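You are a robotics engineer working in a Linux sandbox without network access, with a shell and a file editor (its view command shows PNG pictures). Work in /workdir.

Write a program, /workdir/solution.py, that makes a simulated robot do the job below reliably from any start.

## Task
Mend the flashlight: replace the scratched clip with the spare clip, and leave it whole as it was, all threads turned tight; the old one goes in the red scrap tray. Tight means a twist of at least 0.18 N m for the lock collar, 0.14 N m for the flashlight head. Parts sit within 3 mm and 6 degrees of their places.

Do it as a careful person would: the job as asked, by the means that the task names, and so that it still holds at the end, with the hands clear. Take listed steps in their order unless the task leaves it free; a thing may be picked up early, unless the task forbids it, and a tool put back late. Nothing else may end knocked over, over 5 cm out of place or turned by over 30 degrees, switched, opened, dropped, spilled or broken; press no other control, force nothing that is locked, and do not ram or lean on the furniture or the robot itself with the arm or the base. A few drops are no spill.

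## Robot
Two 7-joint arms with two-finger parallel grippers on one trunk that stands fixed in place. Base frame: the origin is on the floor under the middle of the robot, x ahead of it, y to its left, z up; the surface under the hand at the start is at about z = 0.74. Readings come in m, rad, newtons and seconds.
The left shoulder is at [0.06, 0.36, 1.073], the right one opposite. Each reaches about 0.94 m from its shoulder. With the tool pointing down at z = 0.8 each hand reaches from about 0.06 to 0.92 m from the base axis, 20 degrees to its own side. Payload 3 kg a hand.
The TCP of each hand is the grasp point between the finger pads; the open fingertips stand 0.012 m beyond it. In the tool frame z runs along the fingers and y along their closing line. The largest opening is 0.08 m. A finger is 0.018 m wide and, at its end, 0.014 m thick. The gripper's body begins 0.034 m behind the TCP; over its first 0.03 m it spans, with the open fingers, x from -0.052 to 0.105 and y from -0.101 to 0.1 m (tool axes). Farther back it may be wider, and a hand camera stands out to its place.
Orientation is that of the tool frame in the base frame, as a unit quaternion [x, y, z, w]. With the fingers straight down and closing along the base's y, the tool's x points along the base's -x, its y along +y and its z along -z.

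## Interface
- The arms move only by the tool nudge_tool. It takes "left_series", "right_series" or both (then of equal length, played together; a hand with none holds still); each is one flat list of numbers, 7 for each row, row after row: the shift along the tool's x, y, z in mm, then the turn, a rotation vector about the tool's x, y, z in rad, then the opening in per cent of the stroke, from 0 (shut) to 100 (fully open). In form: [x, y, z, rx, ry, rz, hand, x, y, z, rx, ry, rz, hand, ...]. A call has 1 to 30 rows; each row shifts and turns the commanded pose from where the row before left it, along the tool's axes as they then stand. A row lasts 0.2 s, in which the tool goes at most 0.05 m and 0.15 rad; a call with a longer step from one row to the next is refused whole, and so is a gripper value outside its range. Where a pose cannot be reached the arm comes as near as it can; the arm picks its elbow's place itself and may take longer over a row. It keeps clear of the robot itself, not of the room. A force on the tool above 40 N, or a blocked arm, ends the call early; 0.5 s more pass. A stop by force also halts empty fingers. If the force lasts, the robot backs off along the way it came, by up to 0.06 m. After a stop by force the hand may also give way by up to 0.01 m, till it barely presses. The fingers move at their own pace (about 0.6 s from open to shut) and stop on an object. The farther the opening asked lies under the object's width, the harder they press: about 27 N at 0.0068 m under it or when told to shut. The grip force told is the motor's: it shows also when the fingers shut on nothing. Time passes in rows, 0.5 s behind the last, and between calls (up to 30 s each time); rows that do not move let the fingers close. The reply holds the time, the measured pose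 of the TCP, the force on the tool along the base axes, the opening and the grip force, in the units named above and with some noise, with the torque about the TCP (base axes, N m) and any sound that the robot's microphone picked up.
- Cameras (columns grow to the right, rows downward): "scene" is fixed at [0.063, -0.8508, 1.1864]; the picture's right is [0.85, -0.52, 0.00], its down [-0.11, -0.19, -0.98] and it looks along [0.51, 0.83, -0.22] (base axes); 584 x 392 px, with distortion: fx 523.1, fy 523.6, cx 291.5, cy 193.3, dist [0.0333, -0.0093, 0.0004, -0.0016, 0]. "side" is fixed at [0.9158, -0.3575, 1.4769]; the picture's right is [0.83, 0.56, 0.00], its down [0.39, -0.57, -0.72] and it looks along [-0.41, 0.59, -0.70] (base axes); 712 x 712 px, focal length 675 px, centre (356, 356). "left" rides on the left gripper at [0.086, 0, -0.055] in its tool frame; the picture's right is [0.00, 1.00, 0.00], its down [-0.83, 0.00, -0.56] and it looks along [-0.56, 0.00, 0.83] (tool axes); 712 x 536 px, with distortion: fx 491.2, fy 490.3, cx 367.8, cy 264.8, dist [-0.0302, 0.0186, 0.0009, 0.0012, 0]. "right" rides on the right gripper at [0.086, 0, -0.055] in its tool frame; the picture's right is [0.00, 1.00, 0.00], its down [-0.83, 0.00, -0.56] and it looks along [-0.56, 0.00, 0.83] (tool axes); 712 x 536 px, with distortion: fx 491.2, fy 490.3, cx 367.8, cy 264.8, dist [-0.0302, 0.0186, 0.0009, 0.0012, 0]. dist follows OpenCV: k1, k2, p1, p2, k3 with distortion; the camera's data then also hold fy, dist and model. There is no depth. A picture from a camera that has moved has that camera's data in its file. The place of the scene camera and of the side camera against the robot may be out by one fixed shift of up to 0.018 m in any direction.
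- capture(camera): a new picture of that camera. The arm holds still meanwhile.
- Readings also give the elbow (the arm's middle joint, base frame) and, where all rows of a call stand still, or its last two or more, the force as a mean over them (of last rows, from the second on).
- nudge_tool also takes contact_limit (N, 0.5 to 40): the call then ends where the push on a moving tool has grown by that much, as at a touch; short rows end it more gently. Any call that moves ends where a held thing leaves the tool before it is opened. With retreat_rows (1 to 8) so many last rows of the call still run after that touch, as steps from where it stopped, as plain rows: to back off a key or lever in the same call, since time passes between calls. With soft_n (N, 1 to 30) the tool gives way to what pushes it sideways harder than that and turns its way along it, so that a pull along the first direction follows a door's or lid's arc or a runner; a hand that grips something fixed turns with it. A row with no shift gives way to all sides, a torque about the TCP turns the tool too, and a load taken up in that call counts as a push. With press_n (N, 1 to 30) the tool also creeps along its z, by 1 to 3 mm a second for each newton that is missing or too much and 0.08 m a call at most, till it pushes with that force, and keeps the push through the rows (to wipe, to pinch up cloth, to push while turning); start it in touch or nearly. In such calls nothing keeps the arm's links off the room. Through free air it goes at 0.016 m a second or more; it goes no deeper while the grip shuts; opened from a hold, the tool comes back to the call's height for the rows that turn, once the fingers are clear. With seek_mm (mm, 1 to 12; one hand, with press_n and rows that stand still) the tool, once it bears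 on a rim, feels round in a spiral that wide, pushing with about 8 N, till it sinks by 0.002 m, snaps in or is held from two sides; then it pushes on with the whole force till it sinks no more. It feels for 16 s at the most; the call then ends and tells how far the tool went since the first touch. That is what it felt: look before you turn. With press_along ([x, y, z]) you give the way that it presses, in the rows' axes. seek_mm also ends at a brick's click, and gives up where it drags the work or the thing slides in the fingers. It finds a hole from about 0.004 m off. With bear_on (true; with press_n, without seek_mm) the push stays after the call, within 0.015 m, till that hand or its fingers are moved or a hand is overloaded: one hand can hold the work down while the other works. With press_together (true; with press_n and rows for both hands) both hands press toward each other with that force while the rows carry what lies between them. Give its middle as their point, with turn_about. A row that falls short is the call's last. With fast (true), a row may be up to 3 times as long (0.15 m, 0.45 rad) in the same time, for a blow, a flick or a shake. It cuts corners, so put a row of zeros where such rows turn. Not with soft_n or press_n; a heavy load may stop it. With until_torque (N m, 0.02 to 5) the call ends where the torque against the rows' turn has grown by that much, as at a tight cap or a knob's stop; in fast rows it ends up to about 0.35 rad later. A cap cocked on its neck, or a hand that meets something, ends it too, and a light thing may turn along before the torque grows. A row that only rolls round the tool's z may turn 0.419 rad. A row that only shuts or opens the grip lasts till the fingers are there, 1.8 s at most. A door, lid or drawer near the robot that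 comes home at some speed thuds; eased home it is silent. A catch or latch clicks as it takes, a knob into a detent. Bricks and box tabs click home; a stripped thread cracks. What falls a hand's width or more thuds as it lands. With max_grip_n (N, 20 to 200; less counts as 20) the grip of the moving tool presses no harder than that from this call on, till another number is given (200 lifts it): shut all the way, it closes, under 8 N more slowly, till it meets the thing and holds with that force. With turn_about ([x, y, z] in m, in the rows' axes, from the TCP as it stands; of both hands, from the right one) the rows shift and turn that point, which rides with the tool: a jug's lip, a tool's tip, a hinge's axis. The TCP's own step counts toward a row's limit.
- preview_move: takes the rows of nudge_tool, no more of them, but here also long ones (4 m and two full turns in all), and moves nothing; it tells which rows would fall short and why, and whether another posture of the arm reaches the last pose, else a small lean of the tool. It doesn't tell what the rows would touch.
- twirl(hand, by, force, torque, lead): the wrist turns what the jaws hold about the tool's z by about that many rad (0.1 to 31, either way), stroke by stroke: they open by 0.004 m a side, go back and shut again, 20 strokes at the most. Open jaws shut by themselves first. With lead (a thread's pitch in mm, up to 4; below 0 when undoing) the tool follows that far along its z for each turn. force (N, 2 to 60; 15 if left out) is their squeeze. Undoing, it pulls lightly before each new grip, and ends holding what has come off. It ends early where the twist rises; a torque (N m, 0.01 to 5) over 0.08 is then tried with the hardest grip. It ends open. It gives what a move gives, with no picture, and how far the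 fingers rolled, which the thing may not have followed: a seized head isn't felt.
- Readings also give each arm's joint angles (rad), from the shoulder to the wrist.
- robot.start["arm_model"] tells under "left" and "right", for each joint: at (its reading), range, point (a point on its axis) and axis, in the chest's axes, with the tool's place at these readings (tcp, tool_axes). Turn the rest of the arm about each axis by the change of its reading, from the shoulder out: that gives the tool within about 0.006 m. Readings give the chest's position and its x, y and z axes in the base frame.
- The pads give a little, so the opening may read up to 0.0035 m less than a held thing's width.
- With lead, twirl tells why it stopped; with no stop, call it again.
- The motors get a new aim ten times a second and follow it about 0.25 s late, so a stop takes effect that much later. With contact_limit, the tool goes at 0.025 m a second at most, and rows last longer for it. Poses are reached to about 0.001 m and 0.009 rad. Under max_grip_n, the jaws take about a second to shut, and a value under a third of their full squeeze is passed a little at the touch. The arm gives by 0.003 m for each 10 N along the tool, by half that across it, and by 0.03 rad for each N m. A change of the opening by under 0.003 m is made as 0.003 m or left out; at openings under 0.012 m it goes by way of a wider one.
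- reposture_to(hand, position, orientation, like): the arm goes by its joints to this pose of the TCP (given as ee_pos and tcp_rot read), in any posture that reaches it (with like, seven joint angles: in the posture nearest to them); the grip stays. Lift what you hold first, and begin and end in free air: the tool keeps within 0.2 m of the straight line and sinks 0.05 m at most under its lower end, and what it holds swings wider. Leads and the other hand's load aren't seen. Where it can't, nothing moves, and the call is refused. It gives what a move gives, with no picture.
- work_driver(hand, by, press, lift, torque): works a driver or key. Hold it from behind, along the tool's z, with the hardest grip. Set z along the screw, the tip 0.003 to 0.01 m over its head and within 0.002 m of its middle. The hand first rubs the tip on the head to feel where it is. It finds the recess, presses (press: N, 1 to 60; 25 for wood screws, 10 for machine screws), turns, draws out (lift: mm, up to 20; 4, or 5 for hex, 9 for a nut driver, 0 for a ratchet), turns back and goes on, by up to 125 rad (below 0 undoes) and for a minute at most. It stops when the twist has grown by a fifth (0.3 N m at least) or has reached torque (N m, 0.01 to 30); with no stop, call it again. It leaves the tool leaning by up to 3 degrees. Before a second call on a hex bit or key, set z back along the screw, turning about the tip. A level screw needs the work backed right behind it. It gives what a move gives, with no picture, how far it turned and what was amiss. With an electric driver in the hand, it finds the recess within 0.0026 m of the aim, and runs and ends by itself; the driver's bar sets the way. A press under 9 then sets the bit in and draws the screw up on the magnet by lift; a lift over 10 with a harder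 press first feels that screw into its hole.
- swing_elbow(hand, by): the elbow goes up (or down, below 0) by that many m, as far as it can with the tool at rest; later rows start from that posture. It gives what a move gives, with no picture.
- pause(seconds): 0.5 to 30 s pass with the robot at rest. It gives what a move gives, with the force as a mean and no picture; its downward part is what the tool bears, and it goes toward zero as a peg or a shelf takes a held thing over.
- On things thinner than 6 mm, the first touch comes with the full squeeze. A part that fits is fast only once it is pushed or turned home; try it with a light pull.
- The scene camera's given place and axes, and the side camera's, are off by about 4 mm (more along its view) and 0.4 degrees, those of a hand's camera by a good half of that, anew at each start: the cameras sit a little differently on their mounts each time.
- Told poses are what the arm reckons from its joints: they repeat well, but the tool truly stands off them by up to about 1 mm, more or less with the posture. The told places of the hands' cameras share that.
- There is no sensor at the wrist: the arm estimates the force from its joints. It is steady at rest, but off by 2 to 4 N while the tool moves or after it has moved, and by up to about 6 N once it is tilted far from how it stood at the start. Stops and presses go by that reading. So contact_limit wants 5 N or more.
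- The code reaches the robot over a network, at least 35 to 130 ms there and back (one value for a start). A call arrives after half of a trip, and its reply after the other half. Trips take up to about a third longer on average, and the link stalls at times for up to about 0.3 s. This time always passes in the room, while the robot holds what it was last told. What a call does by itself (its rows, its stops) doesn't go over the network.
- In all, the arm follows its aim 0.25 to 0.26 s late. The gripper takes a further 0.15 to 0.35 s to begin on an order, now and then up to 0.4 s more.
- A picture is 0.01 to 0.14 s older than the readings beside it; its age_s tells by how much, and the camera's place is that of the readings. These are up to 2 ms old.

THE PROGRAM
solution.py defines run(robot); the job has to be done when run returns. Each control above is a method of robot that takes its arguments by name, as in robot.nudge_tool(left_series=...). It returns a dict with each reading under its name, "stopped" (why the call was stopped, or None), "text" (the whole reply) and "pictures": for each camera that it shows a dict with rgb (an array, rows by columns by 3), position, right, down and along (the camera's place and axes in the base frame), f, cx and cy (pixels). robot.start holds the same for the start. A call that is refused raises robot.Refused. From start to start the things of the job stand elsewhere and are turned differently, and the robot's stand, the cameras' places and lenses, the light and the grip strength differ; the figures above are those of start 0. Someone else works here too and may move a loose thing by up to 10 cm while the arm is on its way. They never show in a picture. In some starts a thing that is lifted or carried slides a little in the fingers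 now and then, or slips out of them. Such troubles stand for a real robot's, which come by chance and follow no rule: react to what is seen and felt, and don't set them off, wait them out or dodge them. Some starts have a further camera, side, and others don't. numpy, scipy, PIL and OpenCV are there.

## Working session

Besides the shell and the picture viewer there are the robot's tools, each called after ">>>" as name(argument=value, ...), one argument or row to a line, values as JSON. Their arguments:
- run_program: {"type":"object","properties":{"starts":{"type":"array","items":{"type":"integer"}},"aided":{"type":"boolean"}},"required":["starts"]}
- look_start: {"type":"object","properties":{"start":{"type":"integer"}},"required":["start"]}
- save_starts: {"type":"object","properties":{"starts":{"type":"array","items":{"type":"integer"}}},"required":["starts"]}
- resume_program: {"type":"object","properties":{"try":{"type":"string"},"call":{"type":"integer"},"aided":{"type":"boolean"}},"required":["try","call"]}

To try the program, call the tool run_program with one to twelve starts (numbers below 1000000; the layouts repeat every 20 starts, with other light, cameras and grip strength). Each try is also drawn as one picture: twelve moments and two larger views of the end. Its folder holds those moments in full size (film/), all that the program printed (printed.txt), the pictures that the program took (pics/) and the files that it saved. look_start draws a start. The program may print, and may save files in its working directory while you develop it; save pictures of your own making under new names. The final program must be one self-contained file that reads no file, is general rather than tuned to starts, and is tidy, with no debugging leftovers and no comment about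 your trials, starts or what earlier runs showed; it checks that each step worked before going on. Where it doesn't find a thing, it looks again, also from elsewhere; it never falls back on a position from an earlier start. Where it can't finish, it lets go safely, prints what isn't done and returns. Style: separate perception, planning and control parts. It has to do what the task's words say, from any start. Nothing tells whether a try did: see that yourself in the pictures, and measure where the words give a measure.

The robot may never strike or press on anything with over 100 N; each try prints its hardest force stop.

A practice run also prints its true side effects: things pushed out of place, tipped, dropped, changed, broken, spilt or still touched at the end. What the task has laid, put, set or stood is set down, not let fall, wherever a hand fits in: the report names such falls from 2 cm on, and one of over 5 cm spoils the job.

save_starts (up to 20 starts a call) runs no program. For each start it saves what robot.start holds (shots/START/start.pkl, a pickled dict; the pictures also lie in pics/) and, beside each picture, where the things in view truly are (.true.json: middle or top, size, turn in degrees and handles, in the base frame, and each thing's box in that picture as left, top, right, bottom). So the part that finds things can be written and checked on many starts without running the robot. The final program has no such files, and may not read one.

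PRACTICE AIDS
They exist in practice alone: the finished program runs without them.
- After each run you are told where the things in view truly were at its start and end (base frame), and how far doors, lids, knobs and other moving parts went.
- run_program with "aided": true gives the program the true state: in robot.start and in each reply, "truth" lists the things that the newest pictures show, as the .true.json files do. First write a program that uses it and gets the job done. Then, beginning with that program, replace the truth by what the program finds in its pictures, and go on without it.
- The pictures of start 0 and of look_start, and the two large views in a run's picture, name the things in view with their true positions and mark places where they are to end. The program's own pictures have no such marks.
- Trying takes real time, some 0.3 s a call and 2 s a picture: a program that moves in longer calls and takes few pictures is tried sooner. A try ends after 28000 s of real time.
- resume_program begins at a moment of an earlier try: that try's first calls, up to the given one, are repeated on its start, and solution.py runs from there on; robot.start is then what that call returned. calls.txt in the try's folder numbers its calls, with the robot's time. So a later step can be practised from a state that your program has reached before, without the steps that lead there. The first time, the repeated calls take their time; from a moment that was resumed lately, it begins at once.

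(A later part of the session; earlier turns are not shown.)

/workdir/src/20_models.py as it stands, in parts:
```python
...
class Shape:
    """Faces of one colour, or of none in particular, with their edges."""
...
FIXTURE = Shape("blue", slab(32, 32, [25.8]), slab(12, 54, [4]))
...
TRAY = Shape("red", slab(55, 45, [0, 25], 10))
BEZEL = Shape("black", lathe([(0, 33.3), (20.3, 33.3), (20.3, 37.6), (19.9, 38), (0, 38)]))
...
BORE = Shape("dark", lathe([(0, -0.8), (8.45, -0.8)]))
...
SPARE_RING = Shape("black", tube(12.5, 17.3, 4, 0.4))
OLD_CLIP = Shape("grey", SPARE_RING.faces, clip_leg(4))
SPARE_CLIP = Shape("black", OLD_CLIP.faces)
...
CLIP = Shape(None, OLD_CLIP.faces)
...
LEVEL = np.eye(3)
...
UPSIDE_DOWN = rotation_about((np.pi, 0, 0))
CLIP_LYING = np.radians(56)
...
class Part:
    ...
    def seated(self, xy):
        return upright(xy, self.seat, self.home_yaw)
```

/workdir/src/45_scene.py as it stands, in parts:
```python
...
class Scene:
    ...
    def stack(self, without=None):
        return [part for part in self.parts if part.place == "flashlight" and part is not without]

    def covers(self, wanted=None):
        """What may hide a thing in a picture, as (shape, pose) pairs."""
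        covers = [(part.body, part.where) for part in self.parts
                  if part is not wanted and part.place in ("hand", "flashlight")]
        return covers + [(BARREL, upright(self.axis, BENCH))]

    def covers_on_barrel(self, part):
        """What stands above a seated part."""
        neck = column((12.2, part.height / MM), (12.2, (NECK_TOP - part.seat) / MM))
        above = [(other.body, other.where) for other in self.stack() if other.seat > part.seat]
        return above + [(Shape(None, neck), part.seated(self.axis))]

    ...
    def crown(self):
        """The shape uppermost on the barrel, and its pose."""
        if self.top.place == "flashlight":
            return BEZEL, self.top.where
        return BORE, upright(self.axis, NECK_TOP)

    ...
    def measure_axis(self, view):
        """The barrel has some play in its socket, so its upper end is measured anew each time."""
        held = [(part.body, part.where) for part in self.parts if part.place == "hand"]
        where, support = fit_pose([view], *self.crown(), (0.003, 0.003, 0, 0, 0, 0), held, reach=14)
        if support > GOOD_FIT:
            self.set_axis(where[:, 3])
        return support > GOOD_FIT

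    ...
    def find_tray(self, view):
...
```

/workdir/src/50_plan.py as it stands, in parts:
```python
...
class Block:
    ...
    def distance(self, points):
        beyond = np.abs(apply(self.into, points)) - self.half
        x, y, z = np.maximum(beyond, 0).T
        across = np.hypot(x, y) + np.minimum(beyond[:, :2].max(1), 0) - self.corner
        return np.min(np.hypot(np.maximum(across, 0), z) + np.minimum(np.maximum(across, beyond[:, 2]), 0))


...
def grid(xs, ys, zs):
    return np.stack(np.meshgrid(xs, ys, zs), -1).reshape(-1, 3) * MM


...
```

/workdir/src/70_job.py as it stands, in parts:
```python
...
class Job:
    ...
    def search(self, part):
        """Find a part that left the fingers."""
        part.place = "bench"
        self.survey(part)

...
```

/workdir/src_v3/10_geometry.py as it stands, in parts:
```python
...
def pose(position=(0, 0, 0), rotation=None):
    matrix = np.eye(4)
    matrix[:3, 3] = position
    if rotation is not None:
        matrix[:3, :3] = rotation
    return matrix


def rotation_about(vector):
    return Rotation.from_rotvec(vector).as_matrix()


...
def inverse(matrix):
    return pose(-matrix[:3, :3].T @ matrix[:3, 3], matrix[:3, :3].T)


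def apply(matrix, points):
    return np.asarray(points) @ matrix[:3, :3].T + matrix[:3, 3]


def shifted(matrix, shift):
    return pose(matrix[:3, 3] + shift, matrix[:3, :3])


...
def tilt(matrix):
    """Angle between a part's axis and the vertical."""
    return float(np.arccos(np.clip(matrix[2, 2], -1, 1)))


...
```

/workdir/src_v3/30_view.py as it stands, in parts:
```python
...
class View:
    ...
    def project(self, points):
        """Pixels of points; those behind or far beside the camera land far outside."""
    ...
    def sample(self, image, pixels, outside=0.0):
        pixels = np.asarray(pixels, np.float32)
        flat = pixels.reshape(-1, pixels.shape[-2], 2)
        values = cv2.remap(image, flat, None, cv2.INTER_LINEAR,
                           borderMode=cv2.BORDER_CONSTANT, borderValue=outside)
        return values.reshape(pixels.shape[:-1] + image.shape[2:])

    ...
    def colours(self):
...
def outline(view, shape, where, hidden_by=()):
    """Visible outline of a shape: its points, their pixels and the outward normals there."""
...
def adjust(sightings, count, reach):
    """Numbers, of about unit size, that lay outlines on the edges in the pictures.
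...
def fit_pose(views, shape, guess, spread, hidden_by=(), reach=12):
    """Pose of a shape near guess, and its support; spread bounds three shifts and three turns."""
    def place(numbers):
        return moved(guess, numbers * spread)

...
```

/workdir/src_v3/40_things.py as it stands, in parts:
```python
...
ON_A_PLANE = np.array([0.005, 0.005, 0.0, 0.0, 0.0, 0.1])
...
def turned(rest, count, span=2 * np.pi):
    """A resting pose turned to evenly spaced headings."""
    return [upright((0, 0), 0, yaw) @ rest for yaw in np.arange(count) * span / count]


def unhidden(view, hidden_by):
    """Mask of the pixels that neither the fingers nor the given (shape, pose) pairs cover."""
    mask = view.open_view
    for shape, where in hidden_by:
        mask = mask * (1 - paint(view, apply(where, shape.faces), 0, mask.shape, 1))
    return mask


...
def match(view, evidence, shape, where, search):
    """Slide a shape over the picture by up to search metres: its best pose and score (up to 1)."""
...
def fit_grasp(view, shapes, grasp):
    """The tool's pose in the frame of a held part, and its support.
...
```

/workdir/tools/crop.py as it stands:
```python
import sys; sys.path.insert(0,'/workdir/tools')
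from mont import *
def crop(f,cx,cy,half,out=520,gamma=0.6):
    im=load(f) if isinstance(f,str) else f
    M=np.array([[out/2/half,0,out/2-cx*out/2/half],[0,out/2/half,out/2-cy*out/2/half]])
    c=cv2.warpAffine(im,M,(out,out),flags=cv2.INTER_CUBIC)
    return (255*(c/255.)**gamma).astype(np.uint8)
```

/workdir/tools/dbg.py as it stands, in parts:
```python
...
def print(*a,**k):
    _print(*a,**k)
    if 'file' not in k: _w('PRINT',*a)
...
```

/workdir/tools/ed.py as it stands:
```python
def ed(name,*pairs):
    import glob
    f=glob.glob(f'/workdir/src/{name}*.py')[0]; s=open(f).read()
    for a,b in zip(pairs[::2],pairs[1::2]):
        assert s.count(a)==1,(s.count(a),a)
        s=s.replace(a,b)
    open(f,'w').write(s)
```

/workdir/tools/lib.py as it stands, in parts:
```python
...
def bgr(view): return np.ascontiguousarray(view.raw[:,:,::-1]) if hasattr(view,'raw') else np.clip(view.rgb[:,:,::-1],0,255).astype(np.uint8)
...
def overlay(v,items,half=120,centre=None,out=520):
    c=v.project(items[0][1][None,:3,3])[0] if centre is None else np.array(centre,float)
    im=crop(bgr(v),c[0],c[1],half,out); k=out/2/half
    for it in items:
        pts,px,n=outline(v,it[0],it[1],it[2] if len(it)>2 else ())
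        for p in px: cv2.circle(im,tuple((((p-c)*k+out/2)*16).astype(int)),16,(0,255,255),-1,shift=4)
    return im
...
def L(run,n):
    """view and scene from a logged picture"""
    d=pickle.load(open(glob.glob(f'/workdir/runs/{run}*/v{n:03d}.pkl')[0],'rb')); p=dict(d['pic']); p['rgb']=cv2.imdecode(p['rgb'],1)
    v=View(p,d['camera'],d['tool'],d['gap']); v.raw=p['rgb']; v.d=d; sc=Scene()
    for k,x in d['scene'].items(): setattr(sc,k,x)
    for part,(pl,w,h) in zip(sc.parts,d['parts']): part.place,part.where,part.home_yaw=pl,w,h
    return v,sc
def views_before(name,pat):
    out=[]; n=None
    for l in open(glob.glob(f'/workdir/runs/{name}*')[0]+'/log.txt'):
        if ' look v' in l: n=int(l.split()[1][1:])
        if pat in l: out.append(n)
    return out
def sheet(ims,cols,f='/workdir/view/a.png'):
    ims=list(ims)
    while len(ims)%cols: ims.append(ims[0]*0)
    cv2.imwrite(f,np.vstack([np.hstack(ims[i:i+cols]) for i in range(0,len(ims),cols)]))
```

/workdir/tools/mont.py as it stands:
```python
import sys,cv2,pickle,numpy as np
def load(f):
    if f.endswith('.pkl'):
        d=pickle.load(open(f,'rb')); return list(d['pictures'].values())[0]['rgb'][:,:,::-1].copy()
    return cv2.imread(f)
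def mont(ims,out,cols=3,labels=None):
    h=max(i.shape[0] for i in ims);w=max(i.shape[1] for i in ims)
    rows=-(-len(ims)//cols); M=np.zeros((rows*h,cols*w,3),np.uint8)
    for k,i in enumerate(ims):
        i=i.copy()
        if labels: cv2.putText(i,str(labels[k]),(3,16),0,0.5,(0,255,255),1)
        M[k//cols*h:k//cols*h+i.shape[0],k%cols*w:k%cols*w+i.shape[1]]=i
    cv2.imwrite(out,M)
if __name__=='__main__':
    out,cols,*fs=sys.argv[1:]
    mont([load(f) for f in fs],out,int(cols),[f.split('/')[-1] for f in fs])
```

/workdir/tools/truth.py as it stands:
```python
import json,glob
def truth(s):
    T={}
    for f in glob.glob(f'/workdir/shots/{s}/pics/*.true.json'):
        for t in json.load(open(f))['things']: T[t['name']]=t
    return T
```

View /workdir/view/a.png

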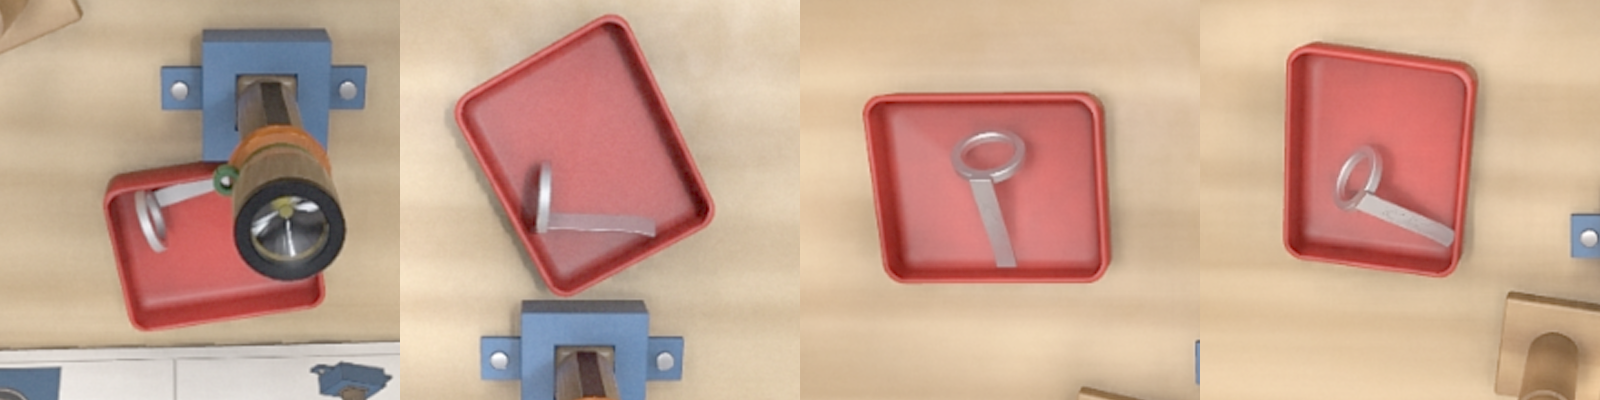

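```bash
cd /workdir; awk '/screw_on/{f=1} f' runs/023_start26/log.txt | grep -v "regrip\|look v\|find_" | cut -c1-150 | tail -42; python3 - <<'E'
import re,glob,numpy as np
out=[]
for f in sorted(glob.glob('runs/02[13]*/log.txt')):
    L=open(f).read().split('\n'); tool=None; axis=None; rel=None
    for i,l in enumerate(L):
        m=re.match(r'#\d+ t\d+ (\w) (\S*) \[(.*?)\]',l)
        if m:
            t=np.array(m[3].split(),float)
            if m[2].startswith('lower<land<put_on_fl'):
                out.append((f[5:16],name,*(tool+rel)[:2]-axis,'PRINT' in L[i+1]))
            tool=t
        m=re.search(r'measure_axis \(True, array\(\[(.*?)\]',l)
        if m: axis=np.array(m[1].split(','),float)
        m=re.search(r'fit_grasp (\S+).*-> \[(.*?)\]',l)
        if m: name=m[1]; rel=np.array(m[2].split(),float)-tool
e=np.array([np.hypot(o[2],o[3]) for o in out]); print(len(e),np.percentile(e,[25,50,75,90,100]).round(2))
for o,x in zip(out,e):
    if x>1.1 or o[4]: print(o[0],o[1],round(o[2],1),round(o[3],1),o[4])
E
```

```text
#212 t390 l travel<close_on<grip_top<screw_on [605.2 20.5 944.4] y10.4 l0.3 gap52.6 G0 Fz 0.5 Tz 0.18  
#213 t392 l lower<close_on<grip_top<screw_on [605.0 19.9 902.1] y10.4 l0.3 gap52.6 G0 Fz 0.0 Tz 0.11  
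#214 t393 l close_on<grip_top<screw_on [605.3 19.8 899.1] y10.4 l0.3 gap52.6 G0 Fz 1.1 Tz 0.16  
#215 t395 l set_fingers<close_on<grip_top<screw_on [605.3 19.8 899.2] y10.4 l0.3 gap40.3 G22 Fz 1.0 Tz 0.16  
#216 t397 l roll<screw_on [605.7 20.0 898.6] y-169.7 l0.2 gap40.3 G22 Fz 0.4 Tz 0.28  
#220 t405 l roll<screw_on [605.5 20.0 898.3] y-169.4 l0.3 gap40.2 G22 Fz 1.2 Tz 0.0  
#224 t412 l roll<screw_on [605.7 19.9 897.2] y-169.7 l0.1 gap40.3 G21 Fz 0.6 Tz 0.15  
#228 t420 l roll<screw_on [605.7 19.9 896.8] y-170.1 l0.2 gap40.3 G22 Fz 1.5 Tz -0.04  
#232 t428 l roll<screw_on [605.7 20.1 896.1] y-169.7 l0.2 gap40.3 G22 Fz 0.5 Tz 0.11  
#236 t435 l roll<screw_on [605.5 20.0 896.4] y-169.4 l0.3 gap40.2 G22 Fz 0.4 Tz 0.07  
#240 t441 l roll<screw_on [605.2 20.3 895.4] y-33.0 l0.1 gap41.0 G24 Fz 0.1 Tz -0.05 STOP the torque grew by the amount asked; the commanded pose is n
#241 t442 l set_fingers<tighten<screw_on [605.2 20.3 895.4] y-32.5 l0.1 gap53.9 G0 Fz 0.0 Tz 0.13  
#242 t444 l set_fingers<try_twist<tighten<screw_on [605.2 20.3 895.3] y-32.5 l0.1 gap40.8 G45 Fz 0.2 Tz 0.14  
#243 t445 l roll<try_twist<tighten<screw_on [605.2 20.3 895.3] y-32.9 l0.1 gap40.8 G45 Fz 0.0 Tz 0.15  
#244 t446 l roll<try_twist<tighten<screw_on [605.1 20.2 895.3] y-33.8 l0.1 gap40.8 G45 Fz 0.1 Tz -0.02  
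#245 t446 l roll<try_twist<tighten<screw_on [605.2 20.3 895.3] y-34.6 l0.1 gap40.8 G45 Fz 0.9 Tz 0.25  
#246 t447 l roll<try_twist<tighten<screw_on [605.2 20.3 895.3] y-34.9 l0.1 gap40.8 G45 Fz 0.3 Tz 0.27  
#247 t448 l roll<try_twist<tighten<screw_on [605.2 20.4 895.3] y-35.5 l0.1 gap40.8 G45 Fz 0.4 Tz 0.34  
#248 t449 l roll<try_twist<tighten<screw_on [605.2 20.4 895.3] y-36.1 l0.1 gap40.8 G45 Fz 0.4 Tz 0.32  
#249 t449 l roll<try_twist<tighten<screw_on [605.2 20.4 895.3] y-36.7 l0.1 gap40.8 G45 Fz 0.4 Tz 0.33  
#250 t450 l roll<try_twist<tighten<screw_on [605.2 20.4 895.3] y-37.7 l0.1 gap40.8 G46 Fz 0.4 Tz 0.49  
#251 t451 l steady_twist<try_twist<tighten<screw_on [605.2 20.4 895.3] y-37.7 l0.1 gap40.8 G44 Fz 0.3 Tz 0.47  
#252 t452 l set_fingers<try_twist<tighten<screw_on [605.2 20.5 895.3] y-38.2 l0.1 gap53.8 G0 Fz 0.7 Tz 0.12  
#253 t453 l steady_twist<try_twist<tighten<screw_on [605.2 20.4 895.3] y-38.2 l0.1 gap53.8 G0 Fz 1.1 Tz 0.11  
      try_twist 0.36
#254 t454 l set_fingers<try_twist<tighten<screw_on [605.2 20.4 895.3] y-38.2 l0.1 gap40.8 G45 Fz 0.7 Tz 0.11  
#255 t455 l roll<try_twist<tighten<screw_on [605.2 20.4 895.3] y-38.4 l0.1 gap40.8 G45 Fz 1.1 Tz 0.26  
#256 t456 l roll<try_twist<tighten<screw_on [605.2 20.5 895.3] y-38.5 l0.1 gap40.8 G45 Fz 0.9 Tz 0.56  
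#257 t457 l steady_twist<try_twist<tighten<screw_on [605.2 20.5 895.3] y-38.5 l0.1 gap40.8 G45 Fz 1.0 Tz 0.55  
#258 t458 l set_fingers<try_twist<tighten<screw_on [605.2 20.5 895.3] y-39.6 l0.1 gap53.8 G0 Fz 0.7 Tz 0.29  
#259 t459 l steady_twist<try_twist<tighten<screw_on [605.2 20.5 895.3] y-39.6 l0.1 gap53.8 G0 Fz 0.7 Tz 0.29  
      try_twist 0.27
#260 t460 l set_fingers<try_twist<tighten<screw_on [605.2 20.5 895.3] y-39.6 l0.1 gap40.8 G45 Fz 0.7 Tz 0.3  
#261 t461 l roll<try_twist<tighten<screw_on [605.2 20.5 895.3] y-39.6 l0.1 gap40.8 G44 Fz 0.7 Tz 0.42  
#262 t462 l roll<try_twist<tighten<screw_on [605.2 20.5 895.3] y-39.9 l0.1 gap40.8 G45 Fz 0.7 Tz 0.7  
#263 t463 l steady_twist<try_twist<tighten<screw_on [605.2 20.5 895.3] y-39.9 l0.1 gap40.8 G45 Fz 0.6 Tz 0.69  
#264 t464 l set_fingers<try_twist<tighten<screw_on [605.2 20.5 895.3] y-40.9 l0.1 gap53.8 G0 Fz 0.5 Tz 0.14  
#265 t464 l steady_twist<try_twist<tighten<screw_on [605.2 20.5 895.3] y-40.9 l0.1 gap53.8 G0 Fz 0.4 Tz 0.14  
      try_twist 0.55
#266 t466 l lift<screw_on [604.7 20.4 941.0] y-40.9 l0.1 gap53.8 G0 Fz 0.0 Tz 0.24  
#267 t469 l travel<look_down_on<overviews<survey [515.4 -10.7 1114.9] y0.1 l14.4 gap53.8 G0 Fz 0.2 Tz -0.15  
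PRINT The flashlight is mended.Traceback (most recent call last):
  File "<stdin>", line 10, in <module>
NameError: name 'name' is not defined
```

```bash
cd /workdir; python3 - <<'E'
import re,glob,pickle,numpy as np
for run in ('023_start26','023_start24','023_start22'):
  fs=sorted(glob.glob(f'runs/{run}/v*.pkl'))[-9:]
  print(run,[(lambda t:(t.get('lanyard ring',{}).get('yaw'),t.get('flashlight barrel',{}).get('yaw')))(pickle.load(open(f,'rb'))['truth']) for f in fs])
out=[]
for f in sorted(glob.glob('runs/02[13]*/log.txt')):
    L=open(f).read().split('\n'); tool=None; axis=None; rel=None; name=None
    for i,l in enumerate(L):
        m=re.match(r'#\d+ t\d+ (\w) (\S*) \[(.*?)\]',l)
        if m:
            t=np.array(m[3].split(),float)
            if m[2].startswith('lower<land<put_on_fl') and name:
                out.append((f[5:16],name,*(tool+rel)[:2]-axis,'PRINT' in L[i+1]))
            tool=t
        m=re.search(r'measure_axis \(True, array\(\[(.*?)\]',l)
        if m: axis=np.array(m[1].split(','),float)
        m=re.search(r'fit_grasp (\S+).*-> \[(.*?)\]',l)
        if m: name=m[1]; rel=np.array(m[2].split(),float)-tool
e=np.array([np.hypot(o[2],o[3]) for o in out]); print(len(e),np.percentile(e,[25,50,75,90,100]).round(2))
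for o,x in zip(out,e):
    if x>1.1 or o[4]: print(o[0],o[1],round(o[2],1),round(o[3],1),o[4])
E
```

```text
023_start26 [(-88.0, -89.0), (-88.0, -89.0), (-88.0, -89.0), (-88.0, -89.0), (-88.0, -89.0), (-88.0, -89.0), (-89.0, -90.0), (-89.0, -90.0), (-95.0, -91.0)]
023_start24 [(-88.0, -89.0), (-88.0, -89.0), (-88.0, -89.0), (-88.0, -89.0), (-88.0, -89.0), (-88.0, -89.0), (-89.0, -90.0), (-89.0, -90.0), (-92.0, -91.0)]
023_start22 [(-88.0, -89.0), (-88.0, -89.0), (-88.0, -89.0), (-88.0, -89.0), (-88.0, -89.0), (-88.0, -89.0), (-88.0, -90.0), (-88.0, -90.0), (-89.0, -91.0)]
43 [0.28 0.45 0.64 0.79 1.2 ]
023_start27 spare -0.9 0.8 True
023_start27 spare -0.2 0.7 True
```

```bash
cd /workdir/tools; cat > t21.py <<'E'
from lib import *
import re
ims=[]
for d in sorted(glob.glob('/workdir/runs/023*')):
    L_=open(d+'/log.txt').read().split('\n'); name=d.split('/')[-1]; row=[]
    for i,l in enumerate(L_):
        if 'check_load<put_on_fl' in l and 'lower<put_on' in L_[i-1]:
            n=int(l.split()[1][1:]); v,sc=L(name,n); part=[p for p in sc.parts if p.place=='hand'][0]
            if part is sc.top: continue
            g,s=fit_grasp(v,part.details,v.d['grasp']); part.where=v.tool@inverse(g); before=sc.axis.copy()
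            hid=[(part.body,part.where)]
            w,sup=fit_pose([v],*sc.crown(),(0.003,0.003,0,0,0,0),hid,reach=14); k=len(outline(v,*sc.crown(),hid)[0])
            row.append('%s l%.0f d(%.1f,%.1f) s%.2f n%d'%(part.name[:3],np.degrees(np.arccos(-v.tool[2,2])),*(w[:2,3]-before)*1000,sup,k))
            if name[-2:] in('27','22','25'): ims.append(overlay(v,[(BORE,w,hid),(part.details[0],part.where)],110,out=300))
    print(name,' | '.join(row))
sheet(ims,6)
E
python3 t21.py
```

```text
023_start21 
023_start22 spa l12 d(-0.2,-0.3) s1.00 n13 | gri l1 d(0.0,0.0) s0.00 n0 | lan l1 d(0.0,0.0) s0.00 n14
023_start23 spa l18 d(0.0,0.4) s1.00 n18 | gri l1 d(0.0,0.0) s0.00 n0 | lan l0 d(-0.1,0.4) s1.00 n15
023_start24 spa l0 d(0.0,0.0) s0.00 n6 | gri l1 d(0.0,0.0) s0.00 n0 | lan l0 d(0.0,0.0) s0.00 n5
023_start25 spa l25 d(0.2,0.3) s0.71 n34 | spa l6 d(0.0,0.0) s0.00 n5 | gri l10 d(0.0,0.0) s0.00 n0 | lan l1 d(0.1,-0.2) s1.00 n13
023_start26 spa l1 d(0.0,0.0) s0.00 n7 | gri l0 d(0.0,0.0) s0.00 n0 | lan l1 d(0.1,-0.1) s1.00 n14
023_start27 spa l24 d(0.7,-0.8) s0.65 n23 | spa l24 d(-0.5,-0.4) s0.73 n23 | spa l22 d(-0.1,-0.5) s0.68 n23 | gri l1 d(0.0,0.0) s0.00 n0 | lan l1 d(0.0,0.0) s0.00 n9
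023_start28 
023_start29 spa l25 d(-0.2,-0.2) s0.88 n17 | gri l0 d(0.0,0.0) s0.00 n0 | lan l0 d(0.0,0.0) s0.00 n10
023_start30 spa l12 d(-0.2,0.1) s1.00 n13 | gri l1 d(0.0,0.0) s0.00 n0 | lan l1 d(0.0,0.0) s0.00 n12
023_start31 spa l17 d(0.5,-0.1) s1.00 n21 | gri l10 d(0.0,0.0) s0.00 n0 | lan l0 d(0.0,0.0) s0.00 n11
023_start32 spa l1 d(-0.2,0.0) s1.00 n11 | gri l1 d(0.0,0.0) s0.00 n0 | lan l1 d(0.2,-0.0) s1.00 n10
```

View /workdir/view/a.png

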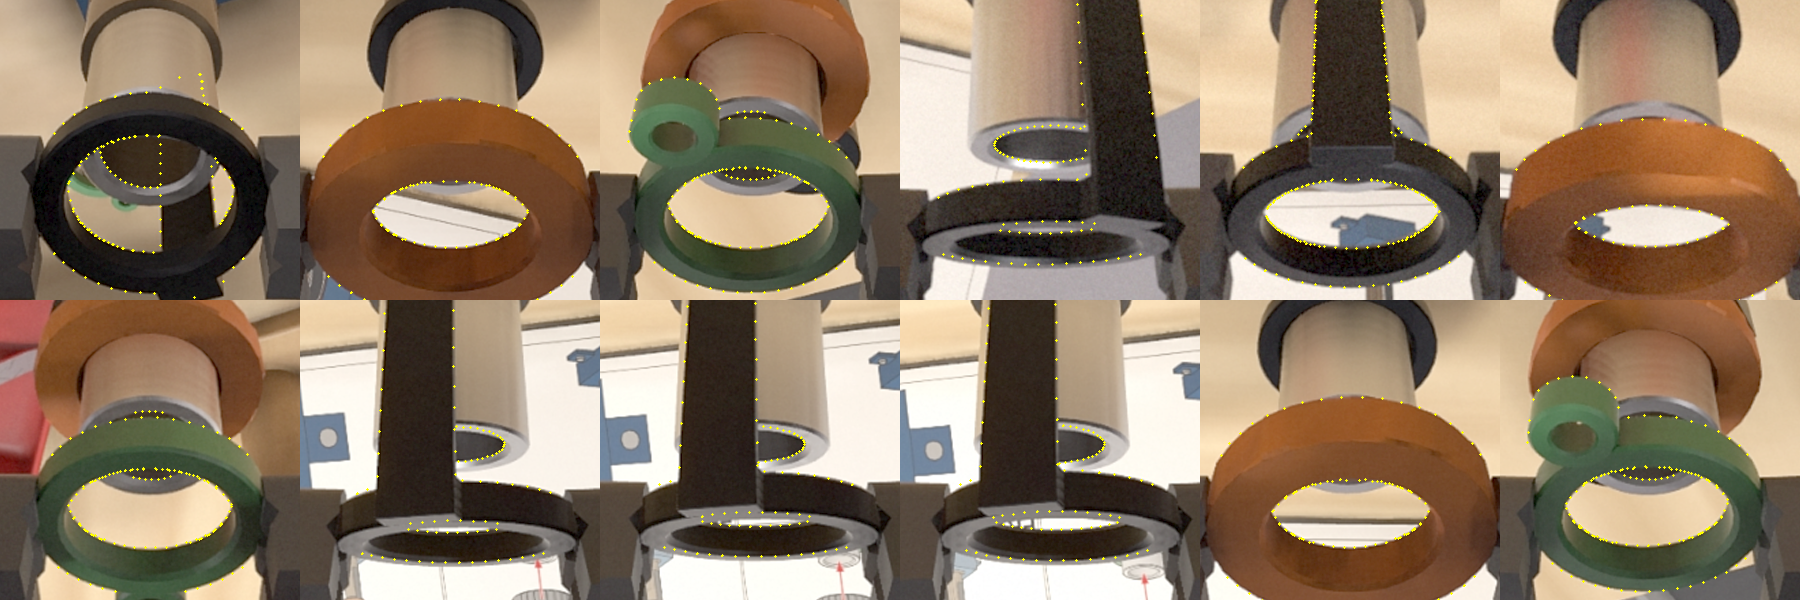

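```bash
cd /workdir
cd tools; cat > e.py <<'E'
from ed import ed
ed('20','''CLIP_RESTS = [rotation_about((0, CLIP_LYING, 0)), UPSIDE_DOWN,
''','''CLIP_RESTS = [rotation_about((0, CLIP_LYING, 0)), LEVEL, UPSIDE_DOWN,
''')
ed('40',
'''def has_wooden_core(''','''def crossing(views, points):
    """Where the sight lines from two cameras through two points come nearest, and how near."""
    eyes = np.array([view.camera[:3, 3] for view in views])
    rays = np.subtract(points, eyes)
    shares = np.linalg.lstsq(rays.T * (1, -1), eyes[1] - eyes[0], rcond=None)[0]
    ends = eyes + shares[:, None] * rays
    return ends.mean(0), distance(*ends)


def locate(views, part, near):
    """From two pictures: the pose of a part that lies any way up near a point, and its support."""
    guesses = []
    for rotation, shape in part.rests:
        evidence = [(view.colours[shape.colour] - 0.5) * view.open_view for view in views]
        middle = shape.points.mean(0)
        for rest in turned(pose(rotation=rotation), 1 if part.is_round and rotation[2, 2] ** 2 > 0.5 else 24):
            guess = shifted(rest, near - apply(rest, middle))
            found, scores = zip(*(match(view, image, shape, guess, 0.035) for view, image in zip(views, evidence)))
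            point, miss = crossing(views, [apply(where, middle) for where in found])
            guesses.append((sum(scores) - 30 * miss, shifted(guess, point - near)))
    guesses.sort(key=lambda guess: -guess[0])
    fits = [fit_pose(views, part.details, guess, ANY_WAY) for _, guess in guesses[:14]]
    return max(fits, key=lambda fit: fit[1])


def has_wooden_core(''',
'''GOOD_FIT = 0.55
''','''ANY_WAY = np.array([0.004, 0.004, 0.004, 0.15, 0.15, 0.15])
GOOD_FIT = 0.55
''',
'fit_pose([view], shape, guess, ON_A_PLANE, covers, reach)','fit_pose([view], [shape], guess, ON_A_PLANE, covers, reach)',
'fit_pose([view], FIXTURE, guess','fit_pose([view], [FIXTURE], guess',
'fit_pose([view], BEZEL, raised','fit_pose([view], [BEZEL], raised')
ed('30','''def fit_pose(views, shape, guess, spread, hidden_by=(), reach=12):
    """Pose of a shape near guess, and its support; spread bounds three shifts and three turns."""''',
'''def fit_pose(views, shapes, guess, spread, hidden_by=(), reach=12):
    """Pose of a thing's shapes near guess, and its support; spread bounds three shifts and three turns."""''',
'''    numbers, support = adjust([(view, shape, place, hidden_by) for view in views], 6, reach)
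    return place(numbers), support''','''    numbers, support = adjust([(view, shape, place, hidden_by) for view in views for shape in shapes], 6, reach)
    return place(numbers), support''')
ed('45','''        where, support = fit_pose([view], *self.crown(), (0.003, 0.003, 0, 0, 0, 0), held, reach=14)''',
'''        crown, guess = self.crown()
        where, support = fit_pose([view], [crown], guess, (0.003, 0.003, 0, 0, 0, 0), held, reach=14)''',
'fit_pose([view], part.look, part.where','fit_pose([view], [part.look], part.where',
'fit_pose([view], TRAY, self.tray','fit_pose([view], [TRAY], self.tray')
E
python3 e.py; cat > t22.py <<'E'
from lib import *
import time
ims=[]; rng=np.random.default_rng(0)
names=sys.argv[1:] or ['top','scratched clip','spare clip']
for d in sorted(glob.glob('/workdir/runs/022*')):
    name=d.split('/')[-1]
    for pn in names:
        ns=views_before(name+'/','CLOSE '+pn) if 0 else None
        ns=[];n=None
        for l in open(d+'/log.txt'):
            if ' look v' in l: n=int(l.split()[1][1:])
            if 'CLOSE '+pn in l: ns.append(n)
        if len(ns)<2: continue
        vs=[L(name,n) for n in ns]; sc=vs[0][1]; vs=[v for v,_ in vs]; part=[p for p in sc.parts if p.name==pn][0]
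        t=vs[0].d['truth'].get('flashlight head' if pn=='top' else pn)
        if not t: continue
        near=np.array(t['centre'])+rng.normal(0,.006,3); t0=time.process_time()
        w,s=locate(vs,part,near)
        mid=apply(w,(0,0,.0245) if pn=='top' else (-.001,0,-.026) if 'clip' in pn else (0,0,.0035))
        print(name,pn,'sup %.2f tilt %.0f/%s err'%(s,np.degrees(tilt(w)),t['tilt']),((mid-t['centre'])*1000).round(1),'low %.1f'%(apply(w,part.body.points)[:,2].min()*1000-740),'%.1fs'%(time.process_time()-t0),flush=True)
        if t['tilt']>5 or s<.7:
            for v in vs: ims.append(overlay(v,[(d_,w) for d_ in part.details],110,centre=v.project(mid[None])[0],out=200))
sheet(ims,8)
E
sed -i "s#f'/workdir/runs/{run}\*/v{n:03d}.pkl')\[0\]#f'/workdir/runs/{run}/v{n:03d}.pkl')[0]#; s#f'/workdir/runs/{name}\*')\[0\]#f'/workdir/runs/{name}')[0]#" lib.py; python3 t22.py
```

```text
022_start1 top sup 0.81 tilt 1/0 err [ 0.6  0.8 -0.3] low -0.0 1.1s
022_start1 scratched clip sup 0.79 tilt 62/62 err [ 0.5  1.  -0. ] low 0.1 2.0s
022_start1 spare clip sup 0.90 tilt 56/57 err [ 0.  -0.5 -0.7] low -1.7 2.3s
022_start10 top sup 0.84 tilt 1/0 err [-0.3 -0.6 -0.3] low -0.1 1.2s
022_start10 scratched clip sup 0.74 tilt 91/90 err [-0.7  0.5  1. ] low 0.0 2.3s
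022_start10 spare clip sup 0.92 tilt 57/57 err [ 0.  -0.3 -0.8] low -1.6 2.1s
022_start13 top sup 0.83 tilt 1/0 err [ 0.3  0.  -0.4] low -0.1 1.2s
022_start13 scratched clip sup 0.62 tilt 90/90 err [-0.1  0.3  0.9] low 0.1 2.4s
022_start13 spare clip sup 0.87 tilt 56/57 err [ 0.  -0.8 -0.4] low -1.2 2.3s
022_start16 top sup 0.87 tilt 1/0 err [-1.1 -0.4 -0.4] low -0.2 1.2s
022_start16 scratched clip sup 0.67 tilt 89/90 err [-0.   0.7  1.1] low 0.7 2.0s
022_start16 spare clip sup 0.85 tilt 91/90 err [-0.8 -0.2  1.7] low 0.5 2.0s
022_start18 top sup 0.87 tilt 90/90 err [-0.2 -1.   0.3] low -0.9 1.0s
022_start19 top sup 0.84 tilt 0/0 err [-0.2 -0.5 -0.8] low -0.4 1.0s
022_start19 scratched clip sup 0.81 tilt 57/57 err [ 0.8 -0.  -1.1] low -1.9 1.7s
022_start3 top sup 0.84 tilt 0/0 err [-0.1 -0.2 -0.3] low 0.0 0.9s
022_start3 scratched clip sup 0.71 tilt 90/90 err [-1.1 -0.8  0.8] low -0.0 1.8s
022_start3 spare clip sup 0.92 tilt 62/62 err [-1.3  0.6 -0.1] low -0.5 1.9s
022_start6 top sup 0.68 tilt 90/90 err [-0.8 -0.   0.9] low -0.5 0.9s
022_start6 scratched clip sup 0.67 tilt 90/90 err [-0.6 -1.1  0.7] low -0.0 1.8s
022_start6 spare clip sup 0.81 tilt 91/90 err [-1.4  0.2  1.6] low 0.4 2.1s
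```

View /workdir/view/a.png

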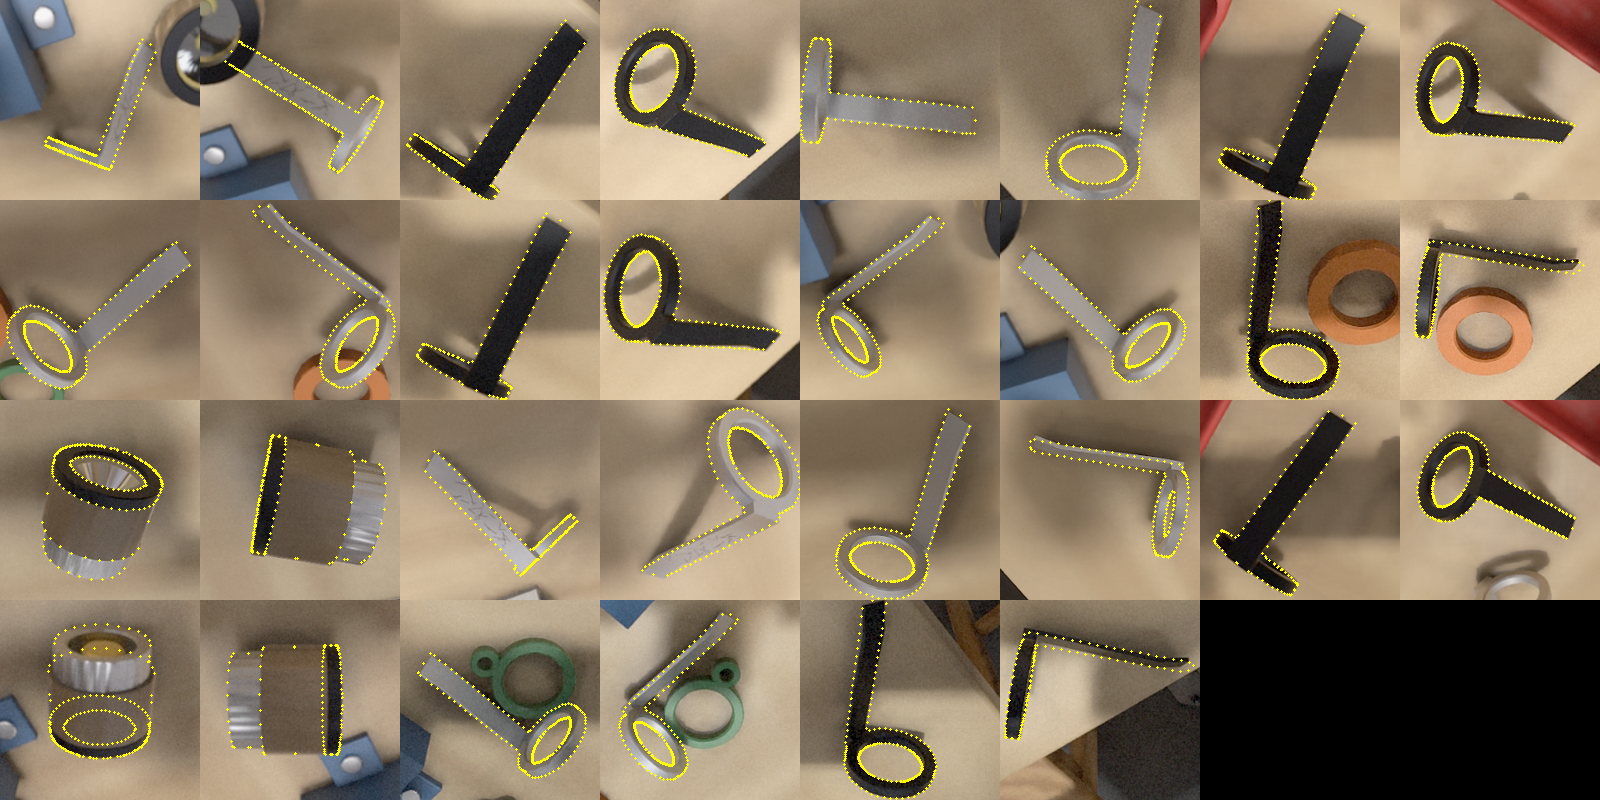

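```bash
cd /workdir/tools; cat > t23.py <<'E'
from lib import *
import re
def fmt(sc,part,w,s): return '%s %.2f'%(part.name[:3],s)+(' (z%.0f t%.0f d%.0f)'%(w[2,3]*1000,np.degrees(tilt(w)),distance(w[:2,3],sc.axis)*1000) if s>.45 else '')
k=0
for d in sorted(glob.glob('/workdir/runs/02[13]*')):
    name=d.split('/')[-1]; ns=[int(l.split()[1][1:]) for l in open(d+'/log.txt') if ' look v' in l and 'calibrate' in l]
    for grp in [ns[i:i+4] for i in range(0,len(ns),4)]:
        if grp[0]<8:
            k+=1
            if k%6: continue
        vs=[L(name,n) for n in (grp[0],grp[2])]; sc=vs[0][1]; vs=[v for v,_ in vs]
        print(name,[p.name[:3] for p in sc.stack()],' | '.join(fmt(sc,p,*locate(vs,p,np.r_[sc.axis,p.seat+.01])) for p in sc.parts),flush=True)
for name in ('022_start1','022_start16','022_start3'):
  for pn in ('top','grip ring','scratched clip','spare clip'):
    ns=views_before(name,'CLOSE '+pn); vs=[L(name,n) for n in ns]; sc=vs[0][1]; vs=[v for v,_ in vs]
    near=np.array(vs[0].d['truth']['flashlight head' if pn=='top' else pn]['centre'])
    print(name,pn,' | '.join(fmt(sc,p,*locate(vs,p,near)) for p in sc.parts),flush=True)
E
python3 t23.py
```

```text
021_start13 [] top 0.24 | lan 0.07 | gri 0.03 | scr 0.25 | spa 0.20
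021_start15 ['top', 'lan', 'gri', 'scr'] top 0.66 (z863 t4 d1) | lan 0.21 | gri 0.18 | scr 0.44 | spa 0.27
021_start15 [] top 0.20 | lan 0.01 | gri 0.01 | scr 0.29 | spa 0.26
021_start17 ['scr'] top 0.37 | lan 0.00 | gri 0.03 | scr 0.41 | spa 0.26
021_start6 ['scr'] top 0.35 | lan 0.04 | gri 0.03 | scr 0.37 | spa 0.23
021_start8 [] top 0.21 | lan 0.07 | gri 0.02 | scr 0.22 | spa 0.24
021_start9 ['top', 'lan', 'gri', 'scr'] top 0.78 (z860 t3 d2) | lan 0.20 | gri 0.21 | scr 0.39 | spa 0.32
023_start21 [] top 0.27 | lan 0.06 | gri 0.04 | scr 0.27 | spa 0.27
023_start23 [] top 0.23 | lan 0.00 | gri 0.02 | scr 0.25 | spa 0.24
023_start25 [] top 0.29 | lan 0.10 | gri 0.05 | scr 0.23 | spa 0.26
023_start26 ['top', 'lan', 'gri', 'scr'] top 0.71 (z861 t4 d4) | lan 0.17 | gri 0.13 | scr 0.37 | spa 0.32
023_start26 ['scr'] top 0.36 | lan 0.02 | gri 0.01 | scr 0.45 | spa 0.24
023_start30 [] top 0.24 | lan 0.01 | gri 0.06 | scr 0.25 | spa 0.30
023_start32 ['top', 'lan', 'gri', 'scr'] top 0.52 (z863 t5 d5) | lan 0.17 | gri 0.22 | scr 0.27 | spa 0.32
022_start1 top top 0.81 (z740 t1 d111) | lan 0.02 | gri 0.00 | scr 0.24 | spa 0.43
022_start1 grip ring top 0.27 | lan 0.03 | gri 0.98 (z740 t2 d160) | scr 0.10 | spa 0.29
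022_start1 scratched clip top 0.34 | lan 0.08 | gri 0.00 | scr 0.63 (z757 t58 d77) | spa 0.38
022_start1 spare clip top 0.31 | lan 0.04 | gri 0.04 | scr 0.28 | spa 0.91 (z755 t56 d145)
022_start16 top top 0.86 (z740 t1 d113) | lan 0.03 | gri 0.00 | scr 0.25 | spa 0.42
022_start16 grip ring top 0.50 (z729 t97 d174) | lan 0.07 | gri 0.94 (z740 t2 d160) | scr 0.10 | spa 0.36
022_start16 scratched clip top 0.31 | lan 0.07 | gri 0.00 | scr 0.71 (z758 t90 d71) | spa 0.32
022_start16 spare clip top 0.36 | lan 0.07 | gri 1.00 (z740 t2 d160) | scr 0.40 | spa 0.85 (z758 t91 d127)
022_start3 top top 0.85 (z740 t0 d110) | lan 0.06 | gri 0.00 | scr 0.27 | spa 0.43
022_start3 grip ring top 0.27 | lan 0.01 | gri 0.98 (z740 t1 d109) | scr 0.16 | spa 0.34
022_start3 scratched clip top 0.20 | lan 0.00 | gri 0.00 | scr 0.71 (z757 t90 d125) | spa 0.30
022_start3 spare clip top 0.29 | lan 0.00 | gri 0.03 | scr 0.30 | spa 0.92 (z755 t62 d92)
```

```bash
cd /workdir/tools; cat > t24.py <<'E'
from lib import *
RING=Shape(None,SPARE_RING.faces)
res={}; ims=[]
for d in sorted(glob.glob('/workdir/runs/02[13]*')):
    name=d.split('/')[-1]; ns=[int(l.split()[1][1:]) for l in open(d+'/log.txt') if ' look v' in l and ('calibrate' in l or 'inspect' in l)]
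    for n in ns:
        v,sc=L(name,n); st=tuple(p.name[:3] for p in sc.stack())
        if st not in ((),('scr',),('spa',)) or distance(v.tool[:2,3],sc.axis)>.03: continue
        if not sc.measure_axis(v): continue
        row=[]
        for part,shapes in ((sc.old,[OLD_CLIP]),(sc.old,[RING]),(sc.old,[OLD_CLIP,CLIP]),(sc.spare,[SPARE_CLIP]),(sc.spare,[SPARE_RING])):
            w,s=fit_pose([v],shapes,part.seated(sc.axis),(0.0004,0.0004,0.002,0,0,0.1),sc.covers_on_barrel(part)); row.append(s)
        res.setdefault(st,[]).append(row)
        if len(res[st]) in (1,6,11,16): ims.append(overlay(v,[(CLIP,sc.old.seated(sc.axis),sc.covers_on_barrel(sc.old))],110,out=250))
for st,r in res.items(): print(st,len(r),'\n',np.percentile(r,[0,10,50,90,100],axis=0).round(2))
sheet(ims,6)
E
python3 t24.py
```

```text
('scr',) 34 
 [[0.37 0.61 0.46 0.   0.  ]
 [0.53 0.66 0.59 0.   0.  ]
 [0.72 0.75 0.82 0.1  0.  ]
 [0.81 0.89 0.86 0.2  0.  ]
 [0.82 0.93 0.88 0.26 0.  ]]
('spa',) 24 
 [[0.   0.81 0.46 0.68 0.65]
 [0.   0.85 0.47 0.76 0.71]
 [0.08 0.93 0.5  0.91 0.79]
 [0.2  1.   0.51 0.96 0.84]
 [0.21 1.   0.53 0.97 0.91]]
() 24 
 [[0.   0.   0.01 0.   0.  ]
 [0.   0.01 0.03 0.   0.  ]
 [0.12 0.07 0.2  0.   0.  ]
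 [0.18 0.27 0.27 0.09 0.15]
 [0.2  0.41 0.32 0.14 0.23]]
```

View /workdir/view/a.png

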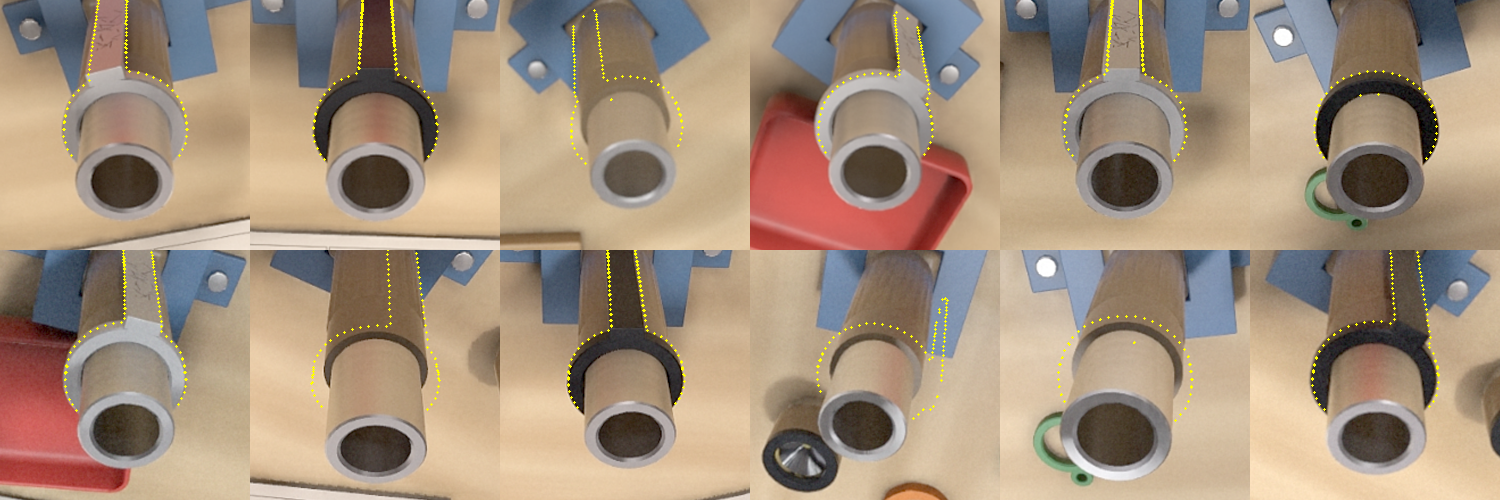

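```bash
cd /workdir/tools; cat > t25.py <<'E'
from lib import *
res={}; ims=[]
for d in sorted(glob.glob('/workdir/runs/02[13]*')):
    name=d.split('/')[-1]; ns=[int(l.split()[1][1:]) for l in open(d+'/log.txt') if ' look v' in l and 'overviews' in l]
    for n in ns:
        v,sc=L(name,n)
        if not sc.find_tray(v): continue
        px=v.project(apply(sc.tray,grid(np.arange(-50,51,1.),np.arange(-40,41,1.),[14]))); 
        seen=v.sample(cv2.erode(unhidden(v,sc.covers()),np.ones((7,7))),px)>.5
        a,b,light=v.tones; A=v.sample(a.astype(np.float32),px); m=np.median(A[seen])
        r=[seen.mean()]+[((A<m*k)&seen).sum() for k in (.4,.5,.6)]
        key=sc.old.place=='tray'; res.setdefault(key,[]).append(r)
        if (key and r[2]<250) or (not key and r[2]>80):
            c=v.project(sc.tray[None,:3,3])[0]; ims.append(crop(bgr(v),c[0],c[1],110,200)); print(name,n,key,np.round(r,2))
for st,r in res.items(): print(st,len(r),'\n',np.percentile(r,[0,10,50,90,100],axis=0).round(2))
if ims: sheet(ims[:16],8)
E
python3 t25.py | tail -32
```

```text
False 57 
 [[ 0.59  0.    0.    0.  ]
 [ 1.    0.    0.    0.  ]
 [ 1.    0.    0.    0.  ]
 [ 1.    0.    0.   14.4 ]
 [ 1.    0.    0.   60.  ]]
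True 54 
 [[5.9000e-01 5.9800e+02 6.8200e+02 7.6600e+02]
 [1.0000e+00 6.5800e+02 7.2410e+02 8.4790e+02]
 [1.0000e+00 7.1850e+02 8.3500e+02 9.2750e+02]
 [1.0000e+00 8.2170e+02 9.2020e+02 1.0502e+03]
 [1.0000e+00 8.5800e+02 9.8300e+02 1.1580e+03]]
```

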